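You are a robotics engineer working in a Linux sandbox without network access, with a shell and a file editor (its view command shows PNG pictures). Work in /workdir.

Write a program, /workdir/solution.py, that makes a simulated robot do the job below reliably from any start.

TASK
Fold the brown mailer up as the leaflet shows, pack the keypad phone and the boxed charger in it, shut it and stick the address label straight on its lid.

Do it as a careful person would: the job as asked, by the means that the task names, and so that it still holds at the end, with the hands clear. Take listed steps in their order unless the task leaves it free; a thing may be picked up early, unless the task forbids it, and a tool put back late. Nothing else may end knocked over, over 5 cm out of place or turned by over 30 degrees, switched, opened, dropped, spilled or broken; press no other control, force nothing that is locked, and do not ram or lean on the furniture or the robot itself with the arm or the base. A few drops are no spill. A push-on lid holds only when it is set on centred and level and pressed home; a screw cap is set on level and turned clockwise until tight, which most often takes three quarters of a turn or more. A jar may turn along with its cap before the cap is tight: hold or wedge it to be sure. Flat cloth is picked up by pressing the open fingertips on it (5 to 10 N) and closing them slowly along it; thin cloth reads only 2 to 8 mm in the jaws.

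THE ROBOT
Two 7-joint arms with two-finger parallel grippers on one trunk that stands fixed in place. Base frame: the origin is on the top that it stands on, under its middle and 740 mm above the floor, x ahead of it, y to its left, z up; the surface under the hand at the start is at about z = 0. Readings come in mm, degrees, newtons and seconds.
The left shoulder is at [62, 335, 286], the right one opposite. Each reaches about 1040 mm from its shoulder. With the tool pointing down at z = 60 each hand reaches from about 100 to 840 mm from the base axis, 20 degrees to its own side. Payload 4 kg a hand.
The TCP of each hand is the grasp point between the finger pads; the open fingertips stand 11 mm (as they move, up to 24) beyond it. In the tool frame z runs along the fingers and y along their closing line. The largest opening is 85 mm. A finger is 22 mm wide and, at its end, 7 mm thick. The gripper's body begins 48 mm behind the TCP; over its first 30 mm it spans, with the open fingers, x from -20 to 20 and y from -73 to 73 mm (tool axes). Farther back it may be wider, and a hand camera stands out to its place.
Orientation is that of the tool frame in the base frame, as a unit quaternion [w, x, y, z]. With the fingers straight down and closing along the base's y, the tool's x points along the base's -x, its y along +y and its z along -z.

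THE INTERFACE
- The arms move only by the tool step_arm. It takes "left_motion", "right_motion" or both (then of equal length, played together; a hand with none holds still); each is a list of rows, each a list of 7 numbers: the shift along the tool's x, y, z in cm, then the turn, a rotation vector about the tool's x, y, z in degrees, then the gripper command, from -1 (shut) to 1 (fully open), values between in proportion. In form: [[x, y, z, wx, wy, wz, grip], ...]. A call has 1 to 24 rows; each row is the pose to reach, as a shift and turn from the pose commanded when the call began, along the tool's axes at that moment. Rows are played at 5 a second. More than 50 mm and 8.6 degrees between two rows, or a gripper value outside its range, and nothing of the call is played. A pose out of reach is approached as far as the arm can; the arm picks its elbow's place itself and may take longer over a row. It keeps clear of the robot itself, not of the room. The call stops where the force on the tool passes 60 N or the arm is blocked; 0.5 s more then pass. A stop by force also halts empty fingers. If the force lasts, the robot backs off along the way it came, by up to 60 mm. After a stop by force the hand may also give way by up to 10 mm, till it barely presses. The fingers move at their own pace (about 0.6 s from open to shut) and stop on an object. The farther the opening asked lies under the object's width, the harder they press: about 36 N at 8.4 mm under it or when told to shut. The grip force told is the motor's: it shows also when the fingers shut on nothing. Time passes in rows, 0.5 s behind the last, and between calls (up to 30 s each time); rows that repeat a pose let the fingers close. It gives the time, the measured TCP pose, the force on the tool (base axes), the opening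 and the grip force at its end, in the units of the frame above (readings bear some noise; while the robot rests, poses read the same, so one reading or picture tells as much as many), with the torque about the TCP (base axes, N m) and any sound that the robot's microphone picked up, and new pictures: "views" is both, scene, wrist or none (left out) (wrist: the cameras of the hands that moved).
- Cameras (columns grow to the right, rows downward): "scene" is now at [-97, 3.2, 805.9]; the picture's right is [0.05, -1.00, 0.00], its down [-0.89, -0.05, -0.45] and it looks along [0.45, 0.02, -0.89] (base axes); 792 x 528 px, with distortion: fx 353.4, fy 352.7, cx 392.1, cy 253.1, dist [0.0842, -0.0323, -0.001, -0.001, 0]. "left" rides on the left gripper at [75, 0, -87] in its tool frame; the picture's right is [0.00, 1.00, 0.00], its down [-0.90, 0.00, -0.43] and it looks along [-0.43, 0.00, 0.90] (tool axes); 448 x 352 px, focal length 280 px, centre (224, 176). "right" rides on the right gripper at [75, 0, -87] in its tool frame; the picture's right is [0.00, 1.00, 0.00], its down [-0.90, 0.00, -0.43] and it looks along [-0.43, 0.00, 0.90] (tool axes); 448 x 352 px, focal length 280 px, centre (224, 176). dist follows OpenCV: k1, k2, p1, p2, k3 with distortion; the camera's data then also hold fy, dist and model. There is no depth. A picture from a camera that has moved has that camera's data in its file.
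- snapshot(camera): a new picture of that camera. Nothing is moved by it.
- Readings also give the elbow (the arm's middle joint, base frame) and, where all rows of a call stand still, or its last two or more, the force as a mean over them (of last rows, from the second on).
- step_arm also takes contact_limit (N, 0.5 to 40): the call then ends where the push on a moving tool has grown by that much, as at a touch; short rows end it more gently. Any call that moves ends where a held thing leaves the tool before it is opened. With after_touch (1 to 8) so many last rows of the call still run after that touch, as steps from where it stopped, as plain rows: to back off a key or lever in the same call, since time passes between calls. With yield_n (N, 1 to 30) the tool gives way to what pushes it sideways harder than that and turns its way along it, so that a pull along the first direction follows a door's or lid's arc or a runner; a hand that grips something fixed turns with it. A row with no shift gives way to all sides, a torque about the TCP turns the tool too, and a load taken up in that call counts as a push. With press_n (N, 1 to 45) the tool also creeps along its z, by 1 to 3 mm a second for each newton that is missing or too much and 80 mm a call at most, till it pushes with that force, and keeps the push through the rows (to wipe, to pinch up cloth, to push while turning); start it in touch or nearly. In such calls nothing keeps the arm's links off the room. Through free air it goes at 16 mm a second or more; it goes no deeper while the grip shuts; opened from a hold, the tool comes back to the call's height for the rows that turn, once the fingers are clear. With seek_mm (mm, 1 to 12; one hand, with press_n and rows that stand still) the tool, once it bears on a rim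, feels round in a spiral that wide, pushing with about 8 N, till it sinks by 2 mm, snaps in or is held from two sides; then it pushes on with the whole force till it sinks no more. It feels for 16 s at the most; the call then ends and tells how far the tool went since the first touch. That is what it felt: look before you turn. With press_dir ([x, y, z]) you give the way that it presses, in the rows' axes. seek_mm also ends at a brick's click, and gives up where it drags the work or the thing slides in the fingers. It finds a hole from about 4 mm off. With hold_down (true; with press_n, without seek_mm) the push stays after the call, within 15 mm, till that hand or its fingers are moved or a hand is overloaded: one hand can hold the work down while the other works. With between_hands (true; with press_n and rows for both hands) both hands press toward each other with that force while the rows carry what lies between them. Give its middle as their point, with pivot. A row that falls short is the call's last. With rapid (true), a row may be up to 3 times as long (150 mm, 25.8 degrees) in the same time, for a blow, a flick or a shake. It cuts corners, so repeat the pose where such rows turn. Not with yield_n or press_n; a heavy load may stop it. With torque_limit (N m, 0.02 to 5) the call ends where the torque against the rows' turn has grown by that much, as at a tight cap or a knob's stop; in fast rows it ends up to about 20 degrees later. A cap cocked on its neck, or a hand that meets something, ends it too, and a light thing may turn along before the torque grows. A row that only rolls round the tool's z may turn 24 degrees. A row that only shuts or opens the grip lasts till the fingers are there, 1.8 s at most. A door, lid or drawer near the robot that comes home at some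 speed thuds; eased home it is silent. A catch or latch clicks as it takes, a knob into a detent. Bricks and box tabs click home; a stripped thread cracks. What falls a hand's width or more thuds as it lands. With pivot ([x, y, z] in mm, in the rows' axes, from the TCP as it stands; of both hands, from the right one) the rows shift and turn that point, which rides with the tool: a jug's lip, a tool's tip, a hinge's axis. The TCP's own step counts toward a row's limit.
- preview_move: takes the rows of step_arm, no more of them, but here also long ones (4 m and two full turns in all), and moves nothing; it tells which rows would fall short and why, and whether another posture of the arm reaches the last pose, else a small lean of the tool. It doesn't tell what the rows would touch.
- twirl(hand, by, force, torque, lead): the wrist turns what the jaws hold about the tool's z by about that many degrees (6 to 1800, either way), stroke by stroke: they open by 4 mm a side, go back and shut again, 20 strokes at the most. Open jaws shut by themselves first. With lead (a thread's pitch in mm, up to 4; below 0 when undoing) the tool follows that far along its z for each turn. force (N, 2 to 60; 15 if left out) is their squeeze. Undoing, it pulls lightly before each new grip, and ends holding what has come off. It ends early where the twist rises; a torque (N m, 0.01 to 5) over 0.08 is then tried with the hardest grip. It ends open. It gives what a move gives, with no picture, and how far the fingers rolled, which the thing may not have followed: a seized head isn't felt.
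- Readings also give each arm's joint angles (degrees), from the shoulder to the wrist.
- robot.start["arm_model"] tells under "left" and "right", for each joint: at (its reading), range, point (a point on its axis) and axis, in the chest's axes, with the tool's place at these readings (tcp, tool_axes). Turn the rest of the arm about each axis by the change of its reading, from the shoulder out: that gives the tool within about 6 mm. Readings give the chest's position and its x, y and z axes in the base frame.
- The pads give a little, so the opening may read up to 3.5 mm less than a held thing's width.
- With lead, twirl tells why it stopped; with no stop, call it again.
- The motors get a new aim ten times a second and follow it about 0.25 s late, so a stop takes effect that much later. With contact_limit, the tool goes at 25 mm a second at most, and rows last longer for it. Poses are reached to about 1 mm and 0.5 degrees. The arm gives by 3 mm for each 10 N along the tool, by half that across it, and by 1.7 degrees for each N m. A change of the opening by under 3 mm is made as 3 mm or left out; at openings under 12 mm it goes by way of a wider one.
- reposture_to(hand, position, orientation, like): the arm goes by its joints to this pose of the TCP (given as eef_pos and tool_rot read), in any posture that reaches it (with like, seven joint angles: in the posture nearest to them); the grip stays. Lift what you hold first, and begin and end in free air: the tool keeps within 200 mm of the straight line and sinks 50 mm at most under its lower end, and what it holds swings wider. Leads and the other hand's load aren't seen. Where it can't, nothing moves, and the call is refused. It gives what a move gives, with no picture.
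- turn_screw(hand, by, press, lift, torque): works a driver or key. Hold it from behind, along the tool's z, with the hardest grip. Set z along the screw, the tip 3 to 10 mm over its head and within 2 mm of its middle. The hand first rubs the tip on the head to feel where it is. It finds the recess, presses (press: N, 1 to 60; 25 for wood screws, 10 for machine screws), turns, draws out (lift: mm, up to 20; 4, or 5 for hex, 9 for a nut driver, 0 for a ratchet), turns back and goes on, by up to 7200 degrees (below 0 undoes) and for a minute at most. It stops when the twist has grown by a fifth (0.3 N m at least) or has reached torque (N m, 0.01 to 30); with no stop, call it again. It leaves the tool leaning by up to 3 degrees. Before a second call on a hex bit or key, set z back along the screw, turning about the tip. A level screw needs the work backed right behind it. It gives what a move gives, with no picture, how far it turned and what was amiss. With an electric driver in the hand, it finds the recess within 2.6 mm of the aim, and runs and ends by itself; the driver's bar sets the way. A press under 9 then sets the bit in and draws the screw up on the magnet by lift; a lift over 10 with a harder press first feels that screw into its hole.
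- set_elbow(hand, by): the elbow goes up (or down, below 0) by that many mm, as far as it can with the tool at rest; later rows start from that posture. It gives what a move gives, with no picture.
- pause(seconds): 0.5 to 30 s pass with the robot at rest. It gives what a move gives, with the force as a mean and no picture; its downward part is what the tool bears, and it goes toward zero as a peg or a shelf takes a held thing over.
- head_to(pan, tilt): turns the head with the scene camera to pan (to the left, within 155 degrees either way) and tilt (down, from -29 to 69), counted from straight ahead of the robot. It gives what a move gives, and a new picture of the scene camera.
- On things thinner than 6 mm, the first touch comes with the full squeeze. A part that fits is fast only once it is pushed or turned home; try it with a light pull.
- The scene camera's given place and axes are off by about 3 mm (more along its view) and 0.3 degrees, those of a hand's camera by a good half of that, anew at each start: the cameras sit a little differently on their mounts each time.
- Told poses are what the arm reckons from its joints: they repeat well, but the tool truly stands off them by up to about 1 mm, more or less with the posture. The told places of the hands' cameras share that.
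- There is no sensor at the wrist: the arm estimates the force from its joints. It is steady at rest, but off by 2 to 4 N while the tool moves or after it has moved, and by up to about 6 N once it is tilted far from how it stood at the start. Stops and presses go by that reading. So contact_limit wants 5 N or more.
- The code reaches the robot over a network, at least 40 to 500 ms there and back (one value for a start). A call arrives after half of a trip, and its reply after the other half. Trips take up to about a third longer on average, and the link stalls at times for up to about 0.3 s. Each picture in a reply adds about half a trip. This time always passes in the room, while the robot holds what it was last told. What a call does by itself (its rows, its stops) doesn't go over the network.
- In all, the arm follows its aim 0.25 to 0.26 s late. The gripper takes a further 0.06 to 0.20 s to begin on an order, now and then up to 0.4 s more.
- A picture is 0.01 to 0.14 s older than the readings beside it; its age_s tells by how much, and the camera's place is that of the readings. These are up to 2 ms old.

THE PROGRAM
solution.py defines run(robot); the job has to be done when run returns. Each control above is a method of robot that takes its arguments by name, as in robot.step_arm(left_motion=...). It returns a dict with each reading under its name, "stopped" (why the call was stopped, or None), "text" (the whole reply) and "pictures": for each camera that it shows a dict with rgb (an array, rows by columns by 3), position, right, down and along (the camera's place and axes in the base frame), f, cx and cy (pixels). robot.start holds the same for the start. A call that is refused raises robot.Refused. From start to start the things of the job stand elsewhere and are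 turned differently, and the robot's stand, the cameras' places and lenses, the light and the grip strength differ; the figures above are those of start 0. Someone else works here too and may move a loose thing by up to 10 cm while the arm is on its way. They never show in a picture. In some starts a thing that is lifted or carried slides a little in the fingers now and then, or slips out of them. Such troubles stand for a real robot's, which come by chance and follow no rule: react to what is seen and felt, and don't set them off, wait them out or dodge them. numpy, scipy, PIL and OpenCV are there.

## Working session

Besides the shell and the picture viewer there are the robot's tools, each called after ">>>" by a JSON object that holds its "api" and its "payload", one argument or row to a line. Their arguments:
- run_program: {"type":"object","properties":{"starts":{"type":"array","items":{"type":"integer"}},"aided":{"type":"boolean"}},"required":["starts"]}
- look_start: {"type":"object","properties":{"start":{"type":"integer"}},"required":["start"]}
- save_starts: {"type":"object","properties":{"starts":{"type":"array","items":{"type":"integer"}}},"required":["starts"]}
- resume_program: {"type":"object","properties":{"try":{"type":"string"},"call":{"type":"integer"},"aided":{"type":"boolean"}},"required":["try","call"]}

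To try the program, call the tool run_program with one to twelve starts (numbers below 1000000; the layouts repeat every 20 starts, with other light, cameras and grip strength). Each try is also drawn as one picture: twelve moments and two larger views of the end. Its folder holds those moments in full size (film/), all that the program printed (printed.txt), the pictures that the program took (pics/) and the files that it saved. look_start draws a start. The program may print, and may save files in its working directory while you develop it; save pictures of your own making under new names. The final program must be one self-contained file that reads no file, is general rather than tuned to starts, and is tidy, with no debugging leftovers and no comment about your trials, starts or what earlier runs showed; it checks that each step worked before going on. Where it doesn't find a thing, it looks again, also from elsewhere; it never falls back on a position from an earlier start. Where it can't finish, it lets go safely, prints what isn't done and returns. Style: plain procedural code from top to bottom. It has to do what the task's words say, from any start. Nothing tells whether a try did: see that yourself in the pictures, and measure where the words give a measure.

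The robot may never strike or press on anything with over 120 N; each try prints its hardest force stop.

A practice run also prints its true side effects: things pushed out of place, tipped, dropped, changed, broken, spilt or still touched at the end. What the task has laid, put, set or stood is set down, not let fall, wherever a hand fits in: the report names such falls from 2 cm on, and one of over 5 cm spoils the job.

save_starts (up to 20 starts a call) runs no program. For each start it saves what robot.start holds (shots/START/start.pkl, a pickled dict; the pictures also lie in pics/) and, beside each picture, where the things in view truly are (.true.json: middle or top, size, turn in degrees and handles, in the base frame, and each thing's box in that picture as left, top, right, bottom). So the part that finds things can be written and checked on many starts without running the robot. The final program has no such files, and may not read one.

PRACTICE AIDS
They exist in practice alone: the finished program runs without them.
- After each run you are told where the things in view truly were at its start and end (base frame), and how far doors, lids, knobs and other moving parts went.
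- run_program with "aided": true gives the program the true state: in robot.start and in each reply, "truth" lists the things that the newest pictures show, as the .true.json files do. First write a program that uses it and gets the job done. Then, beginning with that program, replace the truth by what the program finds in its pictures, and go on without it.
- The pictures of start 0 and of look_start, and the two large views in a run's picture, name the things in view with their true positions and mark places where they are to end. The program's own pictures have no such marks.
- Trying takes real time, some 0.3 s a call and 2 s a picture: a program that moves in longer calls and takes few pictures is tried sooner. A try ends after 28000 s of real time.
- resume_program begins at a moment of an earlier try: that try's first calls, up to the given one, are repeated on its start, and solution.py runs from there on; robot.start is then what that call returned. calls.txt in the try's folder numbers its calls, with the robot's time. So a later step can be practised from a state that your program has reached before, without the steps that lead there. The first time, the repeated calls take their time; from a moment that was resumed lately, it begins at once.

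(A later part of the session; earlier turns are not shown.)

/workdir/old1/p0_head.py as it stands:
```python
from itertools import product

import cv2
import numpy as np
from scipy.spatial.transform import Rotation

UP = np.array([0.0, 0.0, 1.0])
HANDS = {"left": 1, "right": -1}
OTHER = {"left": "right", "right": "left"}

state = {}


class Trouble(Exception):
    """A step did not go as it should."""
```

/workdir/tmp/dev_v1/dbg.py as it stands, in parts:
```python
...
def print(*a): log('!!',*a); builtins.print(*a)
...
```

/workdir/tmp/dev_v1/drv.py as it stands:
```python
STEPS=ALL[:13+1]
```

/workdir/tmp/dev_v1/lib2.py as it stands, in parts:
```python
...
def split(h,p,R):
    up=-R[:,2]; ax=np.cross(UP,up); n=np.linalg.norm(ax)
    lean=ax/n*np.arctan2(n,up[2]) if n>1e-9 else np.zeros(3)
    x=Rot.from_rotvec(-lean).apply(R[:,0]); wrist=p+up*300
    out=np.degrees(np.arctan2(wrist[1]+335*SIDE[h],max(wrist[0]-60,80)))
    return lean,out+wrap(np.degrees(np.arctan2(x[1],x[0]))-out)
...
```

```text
truly, at the start (base frame, mm): brown mailer middle [315.0, 219.0, 2.0], turned 65.0 degrees; keypad phone middle [247.0, 473.0, 8.0], turned 1.0 degrees; brown mailer inside top [311.0, 220.0, 3.0], turned 65.0 degrees; boxed charger middle [425.0, 512.0, 12.0], turned -100.0 degrees; address label middle [203.0, -204.0, 75.0], turned -124.0 degrees; brown mailer left front ear middle [340.0, 75.0, 2.0], turned to -0.0 degrees (shut 90.0, open 0.0); brown mailer left outer wall middle [259.0, 101.0, 2.0], turned to -0.0 degrees (shut 90.0, open 0.0); brown mailer front wall middle [392.0, 182.0, 2.0], turned to 0.0 degrees (shut 90.0, open 0.0); brown mailer left wall top middle [244.0, 70.0, 2.0], turned to 0.0 degrees (shut 90.0, open 0.0); brown mailer left inner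 wall middle [229.0, 39.0, 2.0], turned to 0.0 degrees (shut 90.0, open 0.0); leaflet middle [632.0, 484.0, 133.0], turned -91.0 degrees; brown mailer left back ear middle [188.0, 148.0, 2.0], turned to 0.0 degrees (shut 90.0, open 0.0); brown mailer right inner wall middle [400.0, 398.0, 2.0], turned to 0.0 degrees (shut 90.0, open 0.0); brown mailer right wall top middle [386.0, 367.0, 2.0], turned to 0.0 degrees (shut 90.0, open 0.0); brown mailer back wall middle [237.0, 255.0, 2.0], turned to -0.0 degrees (shut 90.0, open 0.0); brown mailer right front ear middle [442.0, 290.0, 2.0], turned to -0.0 degrees (shut 90.0, open 0.0)
truly, at the end (base frame, mm): address label middle [415.0, 8.0, 65.0], turned -89.0 degrees; brown mailer right wall top middle [414.0, 96.0, 65.0], turned to 90.3 degrees (shut 90.0, open 0.0); brown mailer left wall top middle [417.0, -94.0, 65.0], turned to 87.7 degrees (shut 90.0, open 0.0); label feeder middle [234.0, -224.0, 38.0], turned -124.0 degrees; brown mailer right outer wall middle [413.0, 100.0, 33.0], turned to 89.6 degrees (shut 90.0, open 0.0); brown mailer right lid wing middle [413.0, 84.0, 40.0], turned to 99.9 degrees (shut 90.0, open 0.0); brown mailer left outer wall middle [417.0, -97.0, 33.0], turned to 89.6 degrees (shut 90.0, open 0.0); brown mailer right inner wall middle [414.0, 93.0, 34.0], turned to 89.1 degrees (shut 90.0, open 0.0); brown mailer left lid wing middle [416.0, -83.0, 40.0], turned to 97.3 degrees (shut 90.0, open 0.0); brown mailer left inner wall middle [417.0, -90.0, 34.0], turned to 91.6 degrees (shut 90.0, open 0.0); brown mailer right front ear middle [444.0, 97.0, 32.0], turned to 89.5 degrees (shut 90.0, open 0.0); brown mailer left front ear middle [448.0, -93.0, 32.0], turned to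 89.5 degrees (shut 90.0, open 0.0); brown mailer lid middle [415.0, 1.0, 63.0], turned to 90.1 degrees (shut 90.0, open 0.0); brown mailer back wall middle [362.0, 0.0, 33.0], turned to 91.2 degrees (shut 90.0, open 0.0); brown mailer tuck flap middle [467.0, 2.0, 34.0], turned to 89.5 degrees (shut 90.0, open 0.0); brown mailer front wall middle [470.0, 2.0, 33.0], turned to 89.1 degrees (shut 90.0, open 0.0)
truly, parts that move: brown mailer left front ear turns from 90 (shut) to 0 (open) degrees: -0 at the start, -5.2 to 155 on the way, 89.5 at the end; brown mailer left outer wall turns from 90 (shut) to 0 (open) degrees: -0 at the start, -0 to 90.4 on the way, 89.6 at the end; brown mailer front wall turns from 90 (shut) to 0 (open) degrees: 0 at the start, 0 to 137.4 on the way, 89.1 at the end; brown mailer left wall top turns from 90 (shut) to 0 (open) degrees: 0 at the start, 0 to 92.4 on the way, 87.7 at the end; brown mailer left inner wall turns from 90 (shut) to 0 (open) degrees: 0 at the start, 0 to 111 on the way, 91.6 at the end; brown mailer left back ear turns from 90 (shut) to 0 (open) degrees: 0 at the start, -14.9 to 157.7 on the way, 89.5 at the end; brown mailer right inner wall turns from 90 (shut) to 0 (open) degrees: 0 at the start, 0 to 107.9 on the way, 89.1 at the end; brown mailer right wall top turns from 90 (shut) to 0 (open) degrees: 0 at the start, -0.8 to 93.7 on the way, 90.3 at the end
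Trying again: the mailer is not where it was
Done.
```

```bash
cd /workdir; head -5 runs/076_start1054/calls.txt | cut -c1-260; grep -n -i "block\|left the tool" runs/076_start105[45]/calls.txt | cut -c1-400
```

```text
1 0.3 s snapshot
2 0.7 s snapshot
3 1.1 s snapshot
4 10.8 s reposture_to
5 19.8 s reposture_to
```

```bash
cd /workdir && wc -l dev/p*.py && cat dev/p0_head.py dev/p1_*.py
```

```text
   29 dev/p0_head.py
  206 dev/p1_geom.py
  233 dev/p2_move.py
  355 dev/p3_see.py
  523 dev/p4_fold.py
  253 dev/p5_pack.py
  138 dev/p6_label.py
  100 dev/p7_run.py
 1837 total
"""Fold a mailer from its flat blank, pack a phone and a charger in it, shut it and label it.

Lengths are in mm and angles in degrees. A pose is (position, rotation matrix, opening). A spot is (x, y, yaw) on
the table. In the mailer's frame u runs along its front wall and v toward its lid; a side is the sign of u.
"""
from contextlib import suppress
from itertools import permutations, product

import cv2
import numpy as np
from scipy.sparse import csr_array
from scipy.sparse.csgraph import dijkstra
from scipy.spatial.transform import Rotation

UP = np.array([0.0, 0.0, 1.0])
HANDS = {"left": 1, "right": -1}
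OTHER = {"left": "right", "right": "left"}
SIZES = {"phone": (112, 47, 16), "charger": (74, 44, 24)}

state = {}


class Trouble(Exception):
    """A step did not go as it should."""


def check(condition, complaint):
    if not condition:
        raise Trouble(complaint)


# ------------------------------------------------------------------ geometry

def vec(*values):
    return np.array(values, float)


def unit(v):
    return np.asarray(v, float) / np.linalg.norm(v)


def cos_sin(degrees):
    return np.cos(np.radians(degrees)), np.sin(np.radians(degrees))


def wrap(degrees, period=360):
    return (degrees + period / 2) % period - period / 2


def turn(axis, degrees):
    cross = np.cross(np.eye(3), unit(axis))
    c, s = cos_sin(degrees)
    return np.eye(3) + np.multiply.outer(s, cross) + np.multiply.outer(1 - c, cross @ cross)


def yawed(degrees):
    return turn(UP, degrees)


def angle_between(a, b):
    return np.degrees(Rotation.from_matrix(a.T @ b).magnitude())


def placed(spot, points):
    """Points given in the frame of a spot (x, y, yaw), in the base frame."""
    return np.asarray(points, float) @ yawed(spot[2]).T + [spot[0], spot[1], 0]


def within(spot, points):
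    """Points given in the base frame, in the frame of a spot."""
    return (np.asarray(points, float) - [spot[0], spot[1], 0]) @ yawed(spot[2])


def grid(centre, extent, step):
    xs, ys = np.meshgrid(*(centre[i] + np.arange(-extent[i], extent[i] + 1.0, step) for i in (0, 1)))
    return np.c_[xs.ravel(), ys.ravel(), 0 * xs.ravel()]


def tool(camera, lean_u=0, lean_v=0):
    """Fingers down, the camera toward an azimuth, the hand's body leaned toward +u and +v."""
    lean = Rotation.from_rotvec(np.radians([-lean_v, lean_u, 0])).as_matrix()
    return lean @ yawed(camera) @ np.diag([1.0, -1.0, -1.0])


def reach(width):
    """How far the fingertips stand beyond the TCP."""
    return np.sqrt(57.5 ** 2 - (width / 2 - 5.7) ** 2) - 33.3


def tips(point, R, width=0, y=0):
    """The pose that puts the fingertips' plane, at y along the closing line, on a point."""
    return np.asarray(point, float) - R @ vec(0, y, reach(width)), R, width


def on(spot, pose):
    return placed(spot, pose[0]), yawed(spot[2]) @ pose[1], pose[2]


def shifted(pose, by):
    return pose[0] + by, pose[1], pose[2]


def raised(pose, z):
    return shifted(pose, UP * max(0, z - pose[0][2]))


def opened(pose, width):
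    return pose[0], pose[1], width


def swung(pose, point, axis, degrees):
    """A pose turned about an axis through a point."""
    T = turn(axis, degrees)
    return point + T @ (pose[0] - point), T @ pose[1], pose[2]


def blend(a, b, t):
    spin = Rotation.from_matrix(a[1].T @ b[1]).as_rotvec()
    return a[0] + (b[0] - a[0]) * t, a[1] @ Rotation.from_rotvec(spin * t).as_matrix(), a[2] + (b[2] - a[2]) * t


def stacked(poses, axis=0):
    return [np.expand_dims(np.array(part), axis) for part in zip(*poses)]


# ------------------------------------------------------- arms and obstacles

SHOULDER = vec(60, 330, 286)
UPPER_ARM, FOREARM, HAND = 421, 314, 310
LINK_RADII = 52, 55, 68, 76, 68, 55, 52, 52
HAND_BALLS = np.array([[0, 0, 10, 12], [0, 0, -10, 16], [0, 16, -32, 20], [0, -16, -32, 20], [0, 42, -66, 26],
                       [0, -42, -66, 26], [0, 0, -100, 42], [0, 0, -150, 45], [0, 0, -200, 47], [0, 0, -255, 47],
                       [0, 0, -310, 55], [75, 0, -95, 28], [45, 0, -185, 38]], float)


def posture(hand, p, R):
    """Joint angles, elbow and wrist with the elbow straight up; p and R may be stacks of poses."""
    mirror = vec(1, HANDS[hand], 1)
    p, R = p * mirror, R * np.outer(mirror, mirror)
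    span = p - R[..., 2] * HAND - SHOULDER
    length = np.clip(np.linalg.norm(span, axis=-1), 120, UPPER_ARM + FOREARM - 1)
    heading = np.degrees(np.arctan2(span[..., 1], span[..., 0]))
    bend = np.degrees(np.arccos((length ** 2 - UPPER_ARM ** 2 - FOREARM ** 2) / (2 * UPPER_ARM * FOREARM)))
    pitch = np.degrees(np.arctan2(np.hypot(span[..., 0], span[..., 1]), span[..., 2])
                       - np.arccos((UPPER_ARM ** 2 + length ** 2 - FOREARM ** 2) / (2 * UPPER_ARM * length)))
    W = np.swapaxes(yawed(heading) @ turn([0, 1, 0], pitch + bend), -1, -2) @ R @ yawed(180)
    wrist = np.degrees([np.arctan2(W[..., 1, 2], W[..., 0, 2]), np.arccos(np.clip(W[..., 2, 2], -1, 1)),
                        np.arctan2(W[..., 2, 1], -W[..., 2, 0])])
    elbow = SHOULDER + (yawed(heading) @ turn([0, 1, 0], pitch))[..., 2] * UPPER_ARM
    return np.stack([-heading, pitch, 0 * pitch, bend, *wrist], -1), elbow * mirror, (SHOULDER + span) * mirror


def pose_of(hand, q):
    """The poses for stacked joint angles with the elbow straight up."""
    mirror = vec(1, HANDS[hand], 1)
    upper = yawed(-q[..., 0]) @ turn([0, 1, 0], q[..., 1])
    fore = upper @ turn([0, 1, 0], q[..., 3])
    R = fore @ yawed(q[..., 4]) @ turn([0, 1, 0], q[..., 5]) @ yawed(q[..., 6] + 180)
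    p = SHOULDER + upper[..., 2] * UPPER_ARM + fore[..., 2] * FOREARM + R[..., 2] * HAND
    return p * mirror, R * np.outer(mirror, mirror)


def body(hand, pose):
    """Balls (centres, radii) that cover an arm, and its margin to the joints' ends in about mm."""
    p, R = pose[:2]
    q, elbow, wrist = posture(hand, p, R)
    shoulder = SHOULDER * [1, HANDS[hand], 1]
    links = [shoulder + (elbow - shoulder) * t for t in (0.4, 0.6, 0.8, 1)]
    links += [elbow + (wrist - elbow) * t for t in (0.2, 0.4, 0.6, 0.8)]
    balls = p[..., None, :] + HAND_BALLS[:, :3] @ np.swapaxes(R, -1, -2)
    margin = np.min([6 * (144 - q[..., 3]), 724 - np.linalg.norm(wrist - shoulder, axis=-1), 3 * (q[..., 5] - 12),
                     3 * (114 - q[..., 5]), 2 * (150 - abs(q[..., 4])), 3 * (165 - abs(q[..., 6]))], axis=0)
    return np.concatenate([balls, np.stack(links, -2)], -2), np.r_[HAND_BALLS[:, 3], LINK_RADII], margin


def solid(spot, planes):
    """A convex obstacle from planes (nx, ny, nz, offset) given in the frame of a spot."""
    planes = np.array(planes, float)
    normals = planes[:, :3] @ yawed(spot[2]).T
    return normals, planes[:, 3] + normals @ vec(spot[0], spot[1], 0)


def block(spot, size):
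    a, b = size[0] / 2, size[1] / 2
    return solid(spot, [[1, 0, 0, a], [-1, 0, 0, a], [0, 1, 0, b], [0, -1, 0, b], [0, 0, 1, size[2]]])


def distance(points, solids):
    gaps = [(points @ normals.T - offsets).max(-1) for normals, offsets in solids]
    return np.min(gaps, axis=0) if gaps else np.full(points.shape[:-1], 1e3)


def walls(mat):
    """The two walls, the leaflet in their corner and the bench's other things, from the spot of the green mat."""
    return [solid(mat, [[-1, 0, 0, -315]]), solid(mat, [[0, -1, 0, -610]]),
            solid(mat, [[-0.94, 0, 0.34, -85], [0, -1, 0, -120], [0, 0, 1, 270]]),
            solid(mat, [[-1, 0, 0, 230], [0, 1, 0, -675], [0, 0, 1, 90]])]


def furniture(feeder=True):
    """What must not be touched: the walls, the leaflet, the robot's own stand and the label's feeder."""
    solids = state["walls"] + [block((-10, 0, 0), (110, 90, 900))]
    solids += [block((60, 330 * side, 0), (96, 96, 200)) for side in (1, -1)]
    if feeder and "label" in state:
        solids.append(block((*placed(state["label"], [0, 25, 0])[:2], state["label"][2]), (122, 144, 78)))
    return solids


def loose():
    """The names of the things that lie on the table, waiting to be packed."""
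    return [name for name in SIZES if name in state and name not in state["packed"]]


def loose_solids(but=None):
    return [block(state[name], SIZES[name]) for name in loose() if name != but]


def clearance(poses, solids, only=None, joints=True):
    """The least room that arms in these poses have: to the solids, to each other and in their joints."""
    arms = [body(hand, pose) for hand, pose in poses.items()]
    gaps = [np.minimum(np.where(joints, margin, 1e3), (distance(centres, solids) - radii).min(-1))
            for hand, (centres, radii, margin) in zip(poses, arms) if only in (None, hand)]
    if len(arms) == 2:
        (a, ra, _), (b, rb, _) = arms
        gaps.append((np.linalg.norm(a[..., :, None, :] - b[..., None, :, :], axis=-1) - ra[:, None] - rb).min((-1, -2)))
    return np.min(np.broadcast_arrays(*gaps), axis=0)


def room_at(origins, yaw, outline, stances, solids):
    """The least room for an outline and for the hands' stances in its frame, at each of many origins."""
    turning = yawed(yaw)
    gaps = [distance(origins[:, None] + outline @ turning.T, solids).min(1)]
    for stance in stances:
        gaps.append(clearance({hand: (origins + turning @ pose[0], turning @ pose[1]) for hand, pose in stance.items()}, solids))
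    return np.min(gaps, axis=0)
```

```bash
cd /workdir && cat dev/p2_move.py dev/p7_run.py
```

```text
# -------------------------------------------------------------------- motion

def call(control, **arguments):
    try:
        reply = getattr(state["robot"], control)(**arguments)
    except state["robot"].Refused as refusal:
        raise Trouble(str(refusal))
    if "left_eef_pos" in reply:
        state["reading"] = reply
    state["clicks"] += reply["text"].count("click")
    return reply


def pause(seconds):
    call("pause", seconds=seconds)


def measured(hand):
    w, x, y, z = state["reading"][hand + "_tool_rot"]
    return vec(*state["reading"][hand + "_eef_pos"]), Rotation.from_quat([x, y, z, w]).as_matrix()


def force(hand):
    return vec(*state["reading"][hand + "_force"])


def width(hand):
    return state["reading"][hand + "_width"]


def aim(hand):
    """The pose and opening that the hand was last told."""
    return state["aim"][hand]


def row(start, pose):
    shift = start[1].T @ (pose[0] - start[0]) / 10
    spin = np.degrees(Rotation.from_matrix(start[1].T @ pose[1]).as_rotvec())
    return [*map(float, shift), *map(float, spin), float(np.clip(pose[2] / 42.5 - 1, -1, 1))]


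def elbow_drift(hand):
    """How far the elbow has swung from straight up."""
    return np.linalg.norm(posture(hand, *measured(hand))[1] - state["reading"][hand + "_elbow"])


def elbow_room(hand, poses):
    return distance(posture(hand, *stacked(poses)[:2])[1], state["walls"]).min() - max(LINK_RADII)


def safe_rows(hand, poses, in_air):
    """Raise an elbow that has swung too far for its room. Tells how many rows it can then be left to itself."""
    room = elbow_room(hand, poses)
    if elbow_drift(hand) > np.clip(room / 2, 45, 75):
        call("set_elbow", hand=hand, by=80)
    swings = [3 * angle_between(poses[0][1], pose[1]) + np.linalg.norm(pose[0] - poses[0][0]) / 4 for pose in poses[1:]]
    return max(1, np.count_nonzero(np.maximum.accumulate(swings) < np.clip(room * 0.6, 30, 75 if in_air else 150)))


def straighten(hand):
    """Swing the elbow of a hand in free air back to straight up; low down, only where the hand will hardly sway."""
    twist = abs(posture(hand, *measured(hand))[0] - state["reading"][hand + "_joint angles"])[4]
    safe = high(aim(hand))[0][2] < aim(hand)[0][2] + 1 or elbow_drift(hand) < 100 and twist < 60
    if safe and elbow_drift(hand) > np.clip(elbow_room(hand, [aim(hand)]) / 5, 18, 40):
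        swing(hand, aim(hand))


def move(ways, mm=45, degrees=8, may_stop=False, **options):
    """Take each hand through its list of poses, in step with the other."""
    paths = {hand: [] for hand in ways}
    for k in range(max(map(len, ways.values()))):
        legs = {hand: ((paths[hand] or [aim(hand)])[-1], way[min(k, len(way) - 1)]) for hand, way in ways.items()}
        count = max(max(np.linalg.norm(b[0] - a[0]) / mm, angle_between(a[1], b[1]) / degrees) for a, b in legs.values())
        count = max(1, int(np.ceil(count - 1e-6)))
        for hand, (a, b) in legs.items():
            paths[hand] += [blend(a, b, (i + 1) / count) for i in range(count)]
    while any(paths.values()):
        count = min(safe_rows(hand, [aim(hand), *path[:24]], "rapid" in options) for hand, path in paths.items())
        reply = call("step_arm", **{hand + "_motion": [row(aim(hand), pose) for pose in path[:count]]
                                    for hand, path in paths.items()}, **options)
        state["aim"].update({hand: path[count - 1] for hand, path in paths.items()})
        if reply["stopped"]:
            rest_of_way = {hand: paths.get(hand, [aim(hand)] * count) for hand in HANDS}
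            state["aim"].update({hand: (*measured(hand), aim(hand)[2]) for hand in HANDS})
            if "left the tool" in reply["stopped"] and not state["load"]:
                done = int(reply["text"].split("stopped in row ")[1].split()[0]) - 1
                return move({hand: way[done:] for hand, way in rest_of_way.items()}, mm, degrees, may_stop, **options)
            return check(may_stop, reply["stopped"])
        if "out of reach" in reply["text"]:
            short = max(np.linalg.norm(measured(hand)[0] - aim(hand)[0]) for hand in paths)
            state["aim"].update({hand: (*measured(hand), aim(hand)[2]) for hand in paths})
            check(may_stop or short < (25 if "rapid" in options else 6), "a pose was out of reach")
        for hand in paths:
            del paths[hand][:count]
            if "rapid" in options:
                straighten(hand)


def fly(ways):
    move(ways, mm=75, degrees=12, rapid=True)


def swing(hand, pose):
    """Go by the joints to a pose, with the elbow up."""
    x, y, z, w = map(float, Rotation.from_matrix(pose[1]).as_quat())
    reply = call("reposture_to", hand=hand, position=[float(v) for v in pose[0]], orientation=[w, x, y, z],
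                 like=[float(v) for v in posture(hand, *pose[:2])[0]])
    state["aim"][hand] = (*(measured(hand) if reply["stopped"] else pose[:2]), aim(hand)[2])
    check(not reply["stopped"], reply["stopped"])


def ceiling():
    """The height at which the hands pass over the mailer and the feeder, with what they carry."""
    hanging = {"phone": 15, "charger": 15, "label": 60}.get(state["load"], 0)
    return max(80, mailer((0, 0, 0), state["folds"])[..., 2].max()) + 25 + hanging


def high(pose):
    lowest = ((pose[0] + HAND_BALLS[:, :3] @ pose[1].T)[:, 2] - HAND_BALLS[:, 3]).min()
    return shifted(pose, UP * max(0, ceiling() - lowest))


def azimuth(pose):
    """The side of the hand on which its camera stands."""
    return np.degrees(np.arctan2(pose[1][1, 0], pose[1][0, 0]))


def rolls_far(a, b):
    return abs(np.degrees(Rotation.from_matrix(a[1].T @ b[1]).as_rotvec()[2])) > 35


def passed(hand, a, b):
    """The poses between two others: by the joints where the tool rolls far, else in a straight line."""
    if rolls_far(a, b):
        return list(zip(*pose_of(hand, np.linspace(posture(hand, *a[:2])[0], posture(hand, *b[:2])[0], 14)[1:]), [0] * 13))
    return [blend(a, b, t) for t in np.linspace(0, 1, 10)[1:]]


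def route(hand, start, goal, other):
    """The room on the best way from one high pose to another past the other hand, and that way."""
    def room(way):
        legs = [(passed(hand, a, b), not rolls_far(a, b)) for a, b in zip([start] + way, way)]
        return min(enough, *[clearance({hand: stacked(poses), OTHER[hand]: other}, solids, hand, straight).min()
                             for poses, straight in legs], clearance({hand: way[0]}, []))

    solids = furniture() + [solid((0, 0, 0), [[0, 0, 1, ceiling() - 45]])]
    enough = min(25, clearance({hand: goal, OTHER[hand]: other}, solids, hand) - 2,
                 clearance({hand: start, OTHER[hand]: other}, solids, hand, False) - 2)
    if room([goal]) >= enough:
        return enough, [goal]
    middle = blend(start, goal, 0.5)
    vias = [high((point + UP * z, tool(camera), start[2])) for point in grid((340, 200 * HANDS[hand]), (110, 240), 110)
            for z in (230, 340) for camera in (azimuth(start), azimuth(goal), 0)]
    vias += [shifted(pose, UP * z) for z in (0, 70, 150) for pose in (middle, (goal[0], *start[1:]), (start[0], *goal[1:]))]
    via = max(vias, key=lambda via: room([via, goal]) - np.linalg.norm(via[0] - middle[0]) / 60
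              - (angle_between(start[1], via[1]) + angle_between(via[1], goal[1])) / 60)
    return max(((room(way), way) for way in ([goal], [via, goal])), key=lambda option: option[0])


def cross(hand, way):
    for pose in way:
        if rolls_far(aim(hand), pose):
            halfway = passed(hand, aim(hand), pose)[6]
            if np.linalg.norm(halfway[0] - blend(aim(hand), pose, 0.5)[0]) > 100:
                swing(hand, halfway)
            swing(hand, pose)
        else:
            fly({hand: [opened(pose, aim(hand)[2])]})


def routes(goals):
    """The order in which the hands best cross to their goals, as (room, hand, way) for each."""
    def in_order(order):
        poses, plan = {hand: aim(hand) for hand in HANDS}, []
        for hand in order:
            room, way = route(hand, poses[hand], high(goals[hand]), poses[OTHER[hand]])
            plan.append((room, hand, way))
            poses[hand] = way[-1]
        return plan

    return max(map(in_order, permutations(goals)), key=lambda plan: min(room - 2 * len(way) for room, _, way in plan))


def fly_if_apart(goals):
    ways = {hand: [goal] for hand, goal in goals.items()
            if np.linalg.norm(goal[0] - aim(hand)[0]) + angle_between(goal[1], aim(hand)[1]) + abs(goal[2] - aim(hand)[2]) > 1}
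    if ways:
        fly(ways)


def travel(goals):
    """Lift the hands, take them across one after the other and come down on the goals."""
    fly_if_apart({hand: high(aim(hand)) for hand in goals})
    plan = routes(goals)
    if len(plan) == 2 and min(plan)[0] < 5:
        make_way(plan[0][1], [goals[plan[0][1]]])
        plan = routes(goals)
    check(min(plan)[0] > -25, "there is no clear way for the arm")
    for _, hand, way in plan:
        if np.linalg.norm(way[-1][0] - aim(hand)[0]) + angle_between(way[-1][1], aim(hand)[1]) > 1:
            cross(hand, way)
    fly_if_apart(goals)


def perch(hand, near, busy=(), toward=-np.inf):
    """A high waiting pose near a point, clear of the furniture, of the other hand and of its poses to come.

    The fingers point straight down, or toward a height at that point."""
    places = [(point + UP * z, tool(camera, *np.degrees(np.arctan2(point[:2] - near, z - toward))), 0)
              for point in grid(near, (180, 180), 45) for z in (255, 330) for camera in (0, azimuth(aim(hand)))]
    room = clearance({hand: stacked(places), OTHER[hand]: stacked([aim(OTHER[hand]), *busy], 1)}, furniture(), only=hand)
    cost = [np.linalg.norm(p - [*near, 255]) / 8 + (angle_between(R, tool(0)) + angle_between(R, aim(hand)[1]) / 2) / 30
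            for p, R, _ in places]
    return high(places[np.argmax(np.minimum(room.min(0), 50) - cost)])


def make_way(hand, poses):
    """Take the other hand out of the way of this one's poses to come, unless it is well clear of them."""
    other = OTHER[hand]
    busy = [*poses, *map(high, poses), *passed(hand, high(aim(hand)), high(poses[0]))]
    fly_if_apart({other: high(aim(other))})
    if clearance({other: aim(other), hand: stacked(busy)}, [], only=other).min() < 35:
        travel({other: perch(other, (330, 340 * HANDS[other]), busy)})


def rest():
    """Bring both hands to where their cameras overlook the work."""
    goals = {}
    for hand, side in HANDS.items():
        goals[hand] = perch(hand, (370, 225 * side), list(goals.values()))
    travel(goals)


# -------------------------------------------------------------------- the job

def wake(robot):
    state.clear()
    state.update(robot=robot, reading=robot.start, folds={}, pending=[], locked=[], packed=[], balked=[], load=None,
                 clicks=0, labelled=False)
    state["aim"] = {hand: (*measured(hand), min(85, width(hand))) for hand in HANDS}
    state["grey"] = {camera: white_balance(picture) for camera, picture in robot.start["pictures"].items()}
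    state["mount"] = {camera: np.zeros(3) for camera in state["grey"]}
    for hand in HANDS:
        aim_camera(hand, robot.start["pictures"][hand])


def survey():
    """Find the walls from the mat, then the blank, the label, the phone and the charger."""
    if "walls" not in state:
        rooms = {mat: clearance(state["aim"], walls(mat), joints=False) for mat in find_mat(look(*HANDS, "scene"))}
        state["walls"] = [wall for mat, room in rooms.items() if room >= min(-20, max(rooms.values())) for wall in walls(mat)]
    rest()
    mats = find_mat(seek_mailer((350, 50, 0), 180))
    seek("label", vec(*mats[0]) + [-130, -300, 0])
    state["mat"] = min(mats, key=lambda mat: within(mat, [*state["label"][:2], 0])[1])
    state["walls"] = walls(state["mat"])
    for name in SIZES:
        find_loose(name)


def withdraw():
    """Put back what is carried, open the fingers and draw them back. Only the label is kept in the hand."""
    if state["load"] in SIZES and still_gripped():
        put(*state["source"])
    keeper = state["lay"][0] if state["load"] == "label" else None
    if keeper is None or width(keeper) < 0.1:
        keeper = state["load"] = None
    for hand in sorted(HANDS, key=lambda hand: np.linalg.norm(force(hand))):
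        if hand != keeper and high(aim(hand))[0][2] > aim(hand)[0][2] + 1:
            move({hand: [opened(aim(hand), min(85, width(hand) + 14) if width(hand) > 0.1 else 0)]}, may_stop=True)
            way = [shifted(aim(hand), -aim(hand)[1][:, 2] * 75)]
            if state["locked"] and within(state["box"], way[0][0])[1] < 0:
                way.append(shifted(way[0], yawed(state["box"][2]) @ vec(0, -25, 0)))
            move({hand: way}, mm=20, may_stop=True)


def recover():
    """After a trouble: let go, and find the mailer afresh from above."""
    withdraw()
    if angle("front wall") and not state["locked"]:
        state["folds"]["front wall"] = WALL_REST
    if "mat" in state:
        rest()
        try:
            locate(*HANDS)
        except Trouble:
            seek_mailer(state["box"], 60)


def give_up():
    """Let go of everything; a label that is still in the hand goes back on its feeder."""
    try:
        withdraw()
        if state["load"] == "label":
            travel({state["lay"][0]: lowered(state["label"], FEEDER_TOP + 30, 1)})
            let_down(state["label"], FEEDER_TOP)
    except Trouble as trouble:
        print(f"The hands could not be cleared: {trouble}.")


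def attempt(step):
    for tried in range(TRIES):
        try:
            if tried:
                recover()
            return step()
        except Trouble as trouble:
            if tried == TRIES - 1:
                raise
            print(f"Trying again: {trouble}")


TRIES = 5
STEPS = [("finding the things", survey), ("raising one end", raise_first_end), ("raising the other end", raise_second_end),
         ("raising the lid", raise_lid), ("folding the back wall", fold_back_wall),
         ("folding one side", lambda: fold_side(-1)), ("folding the other side", lambda: fold_side(1)),
         ("placing the mailer", arrange_for_packing), ("packing the phone", pack_phone),
         ("packing the charger", pack_charger), ("shutting the lid", shut),
         ("laying the label", lay_label), ("pressing the label", press_label), ("clearing the hands", rest)]


def run(robot):
    wake(robot)
    for number, (_, step) in enumerate(STEPS):
        try:
            attempt(step)
        except Trouble as trouble:
            print(f"Stopped: {trouble}. Not done: {', '.join(name for name, _ in STEPS[number:])}.")
            give_up()
            return
    print("Done." if state["labelled"] else "Not done: the label is on the lid, but not straight within its edges.")
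```

View /workdir/runs/076_start1054/film.png

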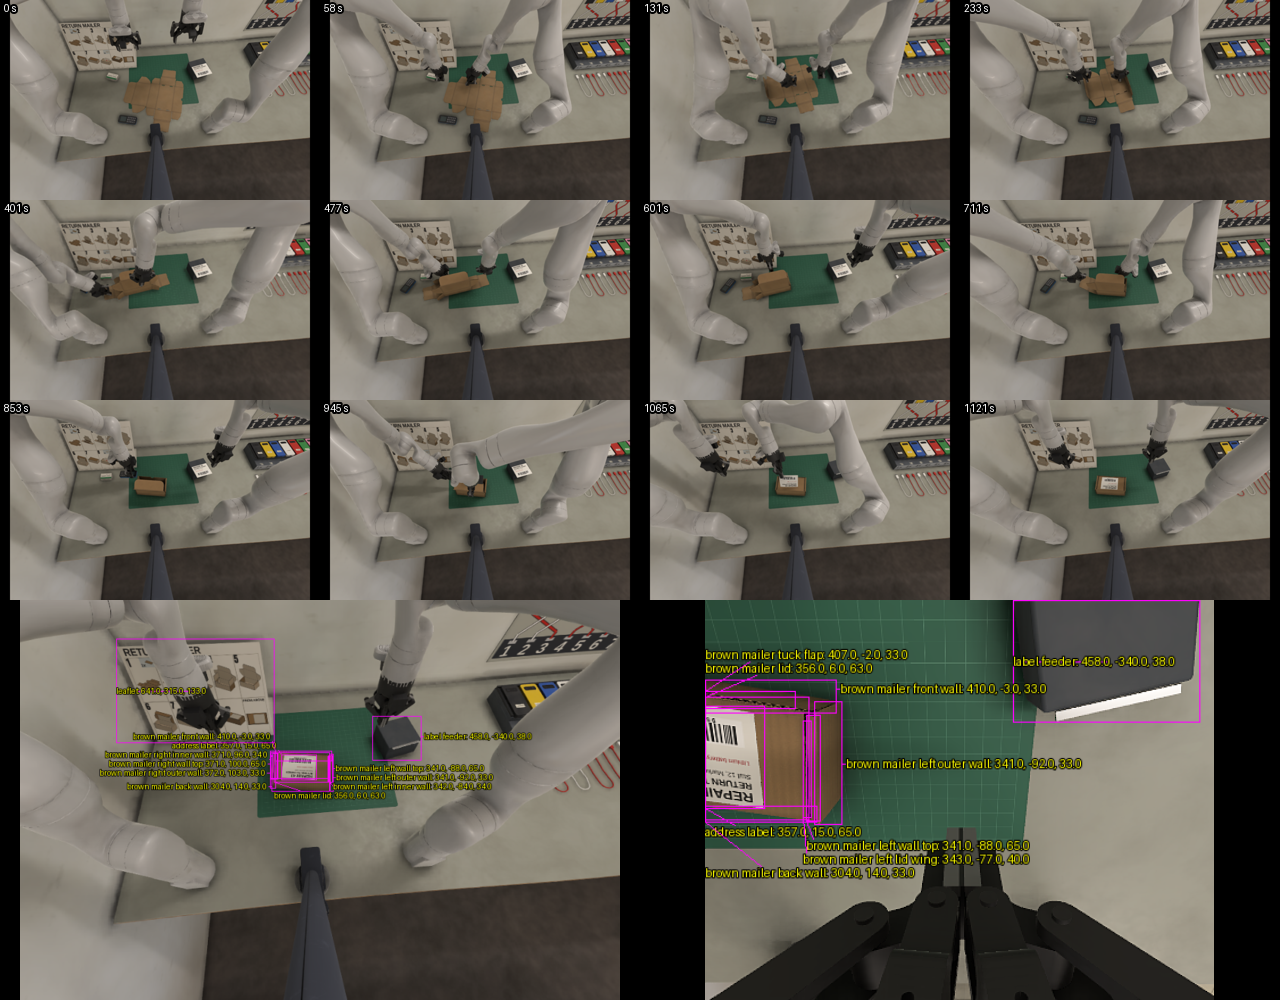

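```bash
cd /workdir && awk '{print $4}' runs/076_start1054/calls.txt | sort | uniq -c; grep -v "step_arm$\|snapshot$\|pause$\|reposture_to$\|set_elbow$" runs/076_start1054/calls.txt | head; ls runs/076_start1054/pics | grep png | tr '\n' ' '; cat dev/upto.sh dev/mk.sh; cat dev/drv.py | head -120
```

```text
     15 pause
     63 reposture_to
      4 set_elbow
    126 snapshot
    368 step_arm
000_left.png 000_right.png 000_scene.png 001_left.png 002_right.png 003_scene.png 009_left.png 010_right.png 011_scene.png 012_left.png 013_right.png 015_scene.png 016_left.png 018_right.png 019_scene.png 020_left.png 021_right.png 022_scene.png 028_right.png 029_left.png 030_scene.png 045_left.png 046_scene.png 055_left.png 056_scene.png 064_left.png 065_scene.png 074_left.png 075_right.png 077_scene.png 091_right.png 092_scene.png 103_right.png 104_left.png 105_scene.png 129_left.png 130_right.png 131_scene.png 136_right.png 137_left.png 138_scene.png 152_left.png 153_right.png 154_scene.png 159_left.png 177_left.png 194_left.png 195_scene.png 205_left.png 206_scene.png 218_left.png 219_right.png 220_scene.png 227_left.png 228_right.png 229_scene.png 237_left.png 238_right.png 239_scene.png 243_left.png 244_right.png 245_scene.png 255_left.png 256_right.png 257_scene.png 271_left.png 272_right.png 273_scene.png 289_left.png 290_right.png 291_scene.png 310_left.png 311_right.png 312_scene.png 325_left.png 326_right.png 327_scene.png 338_left.png 339_scene.png 346_left.png 347_scene.png 352_right.png 353_left.png 354_scene.png 358_left.png 359_right.png 360_scene.png 369_left.png 370_right.png 371_scene.png 388_left.png 389_right.png 390_scene.png 411_left.png 412_right.png 413_scene.png 433_left.png 434_right.png 435_scene.png 449_left.png 450_right.png 451_scene.png 461_left.png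 462_right.png 463_scene.png 472_left.png 482_left.png 483_scene.png 491_left.png 495_left.png 499_left.png 514_left.png 523_left.png 524_scene.png 529_left.png 538_left.png 539_right.png 540_scene.png 565_left.png 566_right.png 567_scene.png 569_right.png 588_left.png 589_right.png 590_scene.png 598_right.png 599_scene.png 610_right.png 611_scene.png #!/bin/bash
cd /workdir; echo "STEPS=ALL[:$1+1]" > dev/drv.py; dev/mk.sh dev/drv.py; python -c "import ast;ast.parse(open('solution.py').read())"
#!/bin/bash
cd /workdir; cat dev/p[0-8]_*.py dev/dbg.py "$@" > solution.py; date
def run(robot):
    wake(robot); attempt(survey)
    for name in SIZES:
        for k in range(3):
            room,hand,flip,lean=best_grip(name,HANDS,FLIPS[name],LEANS)
            if room<0: log('P',name,'no room',round(room)); break
            state['balked'].append((hand,on(state[name],grip_on(name,flip,lean))))
            try:
                make_way(hand,[on(state[name],grip_on(name,flip,lean,17))]); travel({hand:on(state[name],hover(name,flip,lean))})
            except Trouble as t: log('P trouble',t); continue
            log('P',name,round(room),hand,flip,lean)
            find(name,look(hand),state[name],(30,30)); find(name,look(OTHER[hand],'scene'),state[name],(8,8))
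        state['balked'].clear()
    rest()
    _,hand,style,lean=label_picks()[0]
    state['lay']=(hand,style,lean,0,20); log('P label',state['lay'])
    try: peel_label(hand,style,lean)
    except Trouble as t: print(t)
    give_up()
```

```bash
cd /workdir && cat dev/dbg.py; python3 - <<'E'
L=[l.split() for l in open('/workdir/runs/076_start1054/calls.txt')]
ab={'step_arm':'s','snapshot':'P','pause':'w','reposture_to':'R','set_elbow':'E'}
prev=0;out=[]
for n,t,_,c in L:
    t=float(t); out.append((int(n),t,ab[c],t-prev)); prev=t
for i in range(180,460,20):
    print(out[i][0],round(out[i][1]),' '.join(f"{c}{d:.1f}" if c!='P' else 'P' for n,t,c,d in out[i:i+20]))
E
```

```text
import sys,time,pickle,gzip,base64,builtins
np.set_printoptions(precision=1,suppress=True,linewidth=250)
LOG=open('log.txt','w'); TR={}; D={'n':0}
def log(*a):
    LOG.write(' '.join(' '.join(str(x) for x in a).split())+'\n'); LOG.flush()
def print(*a): log('!!',*a); builtins.print(*a)
LOW={'call','move','fly','swing','cross','fly_if_apart','travel','pause','<lambda>','<genexpr>','who','approach','make_way','look','locate','confirm','fit_mailer','agrees','convincing','find','look_at_side','safe_rows','straighten','straddle'}
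def who():
    f=sys._getframe(); tr=''
    while f.f_code.co_name in LOW:
        if f.f_code.co_name=='travel': tr='>'
        f=f.f_back
    return tr+f.f_code.co_name
def frozen(): return {k:({a:b for a,b in v.items() if a not in('pictures','text','truth')} if k=='reading' else v) for k,v in state.items() if k!='robot'}
_call=call
def call(control,**k):
    D['n']+=1; n=D['n']
    r=_call(control,**k)
    for e in r.get('truth') or []: TR[e['name'].replace('brown mailer ','')]=e; D.setdefault('fresh',set()).add(e['name'].replace('brown mailer ',''))
    if control=='snapshot':
        pickle.dump({**{k:v for k,v in r.items() if k!='text'},**frozen(),'who':who()},gzip.open(f"look{n:03d}.pkl",'wb',1)); return r
    extra=[l[:150] for l in r.get('text','').split('\n') if l and not l.startswith(('time','left_','right_','chest','head','left joints','right joints','stops so far','hardest'))]
    s=f"m{n} {who()} t{r['time']:.0f}"
    for h in HANDS:
        if h+'_motion' in k or k.get('hand')==h:
            p,R=measured(h); b=state.get('box',(0,0,0)); s+=f" {h[0].upper()}{'^' if 'by' in k else '~' if 'hand' in k else ''}{within(b,p+R[:,2]*reach(width(h))).round()} F{(force(h)@yawed(b[2])).round()} w{width(h)} e{elbow_drift(h):.0f}"+(f" q5{dq:+.0f}" if abs(dq:=(posture(h,p,R)[0]-r[h+'_joint angles'])[4])>45 else '')
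    log(s.replace('. ',' ').replace('.]',']'))
    if extra: log(f'!! m{n}',who(),extra)
    return r
TN={'flap':'tuck flap','wing':'lid wing','outer':'outer wall','top':'wall top','inner':'inner wall'}
def tname(k): return TN.get(k,k) if isinstance(k,str) else ('right ' if k[1]>0 else 'left ')+TN.get(k[0],k[0])
def short(k): return ''.join(w[0] for w in tname(k).split()).upper()
def terr(spot,n,period=360):
    e=TR.get(n)
    return '' if not e else 'err'+str(vec(spot[0]-e['centre'][0],spot[1]-e['centre'][1],wrap(spot[2]-e['yaw'],period)))
_vote=brown_vote
def brown_vote(views,more,less=None):
    v=_vote(views,more,less); D['v']=D.get('v','')+f" {'A' if less is None else 'V'}{v:.2f}"; return v
_fn=fit_near
def fit_near(*a):
    r=_fn(*a); D['v']=D.get('v','')+f' {r[0]}:{r[1]}'; return r
_fm=fit_mailer
def fit_mailer(views,*a,**k):
    D['v']=''
    try: _fm(views,*a,**k)
    finally:
        fr=D.get('fresh',())
        log(f"L{D['n']}",who(),vec(*state['box']).round(),terr(state['box'],'brown mailer') if 'brown mailer' in fr else '',D['v'],' '.join(f"{short(k)}{v:.0f}"+(f"/{TR[tname(k)]['now']:.0f}" if tname(k) in fr and abs(TR[tname(k)]['now']-v)>3 else '') for k,v in state['folds'].items()),
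          ' '.join(f"?{short(k)}={TR[tname(k)]['now']:.0f}" for k in PANELS if k not in state['folds'] and tname(k) in fr and abs(TR[tname(k)].get('now',0))>4)); D['fresh']=set()
_conv=convincing
def convincing(score,a,b):
    D['c'].append((_conv(score,a,b),(a-3*b)*(1+score),f"{score:.2f} {a}:{b}")); return D['c'][-1][0]
_find=find
def find(name,*a):
    D['c']=[]; r=_find(name,*a); log(f"F{D['n']}",who(),name,r and vec(*r).round(),max(D['c'])[2],r and terr(r,{'phone':'keypad phone','charger':'boxed charger','label':'address label','stuck label':'address label','packed phone':'keypad phone'}.get(name),180)); return r
_slide=slide
def slide(goal,*a): log('== slide',vec(*goal)); _slide(goal,*a)
_attempt=attempt
def attempt(step):
    i=[s for _,s in ALL].index(step); log(f"== STEP {i} {ALL[i][0]} after call {D['n']}"); pickle.dump((D['n'],frozen()),open(f'state{i}.pkl','wb')); _attempt(step)
ALL=list(STEPS)
TRIES=3
def T(tag,cam='scene',*names):
    D['fresh']=set(); call('snapshot',camera=cam); e=TR.get('brown mailer')
    log(f"T{D['n']}",tag,' '.join(f"{short(k)}{TR[tname(k)]['now']:.0f}" for k in PANELS if tname(k) in D['fresh'] and abs(TR[tname(k)].get('now',0))>4),terr(state['box'],'brown mailer'))

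_move=move
def move(ways,*a,**k):
    r=_move(ways,*a,**k); f=sys._getframe(1).f_code.co_name
    for h in ways:
        if f=='straddle' and aim(h)[2]<10: T(f"roll g{state['reading'][h+'_gripper_force']}",h)
    return r
181 367 R9.1 s1.8 s1.2 s1.1 s1.5 R1.8 s1.8 R1.7 P P P s2.6 s5.1 w10.8 s3.8 s1.2 P P P s6.1
201 412 R2.2 s1.1 R7.1 s1.2 s1.0 s1.2 P P P s2.3 s1.3 s1.1 P P P s1.5 s1.0 R1.7 s4.5 w4.7
221 446 s2.6 s1.0 s1.0 R2.1 P P P s1.9 R2.9 s1.4 R1.4 s0.9 s4.0 w4.6 s1.9 s1.1 s1.5 R2.1 s1.3 P
241 476 P P s2.0 R1.8 s1.3 s1.1 R1.3 s2.3 s1.3 s2.3 s2.8 w2.7 s1.8 s1.4 s1.0 R2.7 P P P s2.6
261 508 R1.9 s2.6 s2.5 s2.1 s1.3 s3.0 s2.2 s2.0 s3.0 s1.5 s2.9 s1.4 s1.4 s1.5 s1.3 s1.0 P P P s4.9
281 545 s1.6 s1.4 s1.1 R3.9 s1.2 R1.9 s4.3 s1.4 w4.7 s2.7 P P P s1.4 s1.3 s1.8 s10.6 R4.6 s1.5 s1.2
301 599 R8.2 s1.1 P P s2.3 s1.2 s3.5 s0.8 s1.3 s1.8 P P s1.4 R4.8 R6.7 s1.6 P P P s2.3
321 631 s1.3 s1.0 P P P s1.5 s0.9 R2.1 s3.8 w4.7 s1.9 s0.9 s1.3 P P P s1.7 s1.1 R1.5 s0.8
341 657 s1.0 s0.9 R1.1 s4.0 w4.7 E1.0 s1.9 s1.0 s0.9 s1.3 s1.4 R2.9 P P P s1.8 R2.2 s1.2 R1.2 s1.0
361 687 s0.9 s0.9 R1.0 s2.3 s1.4 s2.2 s1.0 s1.9 s1.3 w2.8 s1.5 s0.9 s1.4 s1.1 R2.5 P P P s2.7 R1.8
381 716 s1.1 s1.2 R1.4 s1.2 s2.6 s1.1 s1.6 s1.3 s3.4 s1.4 s2.9 s1.4 s1.4 s1.5 R1.8 s1.5 s1.5 P P P
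401 749 s4.7 s1.1 s1.8 s1.3 s1.1 R3.4 s1.9 s4.3 s0.9 s1.4 w4.8 E1.2 s2.0 P P P s2.6 s0.9 s1.0 s1.5
421 783 s1.5 s1.5 s2.4 w4.7 s2.1 P P P s2.2 s1.2 s1.7 s16.2 R7.0 s1.3 R8.5 s1.2 P s1.5 s2.3 s1.4
441 840 s1.2 s1.1 s1.1 R8.6 s1.1 P P s2.3 s2.2 s1.2 s2.6 s1.3 R5.2 s1.1 P s2.5 s1.7 s2.0 P s3.0
```

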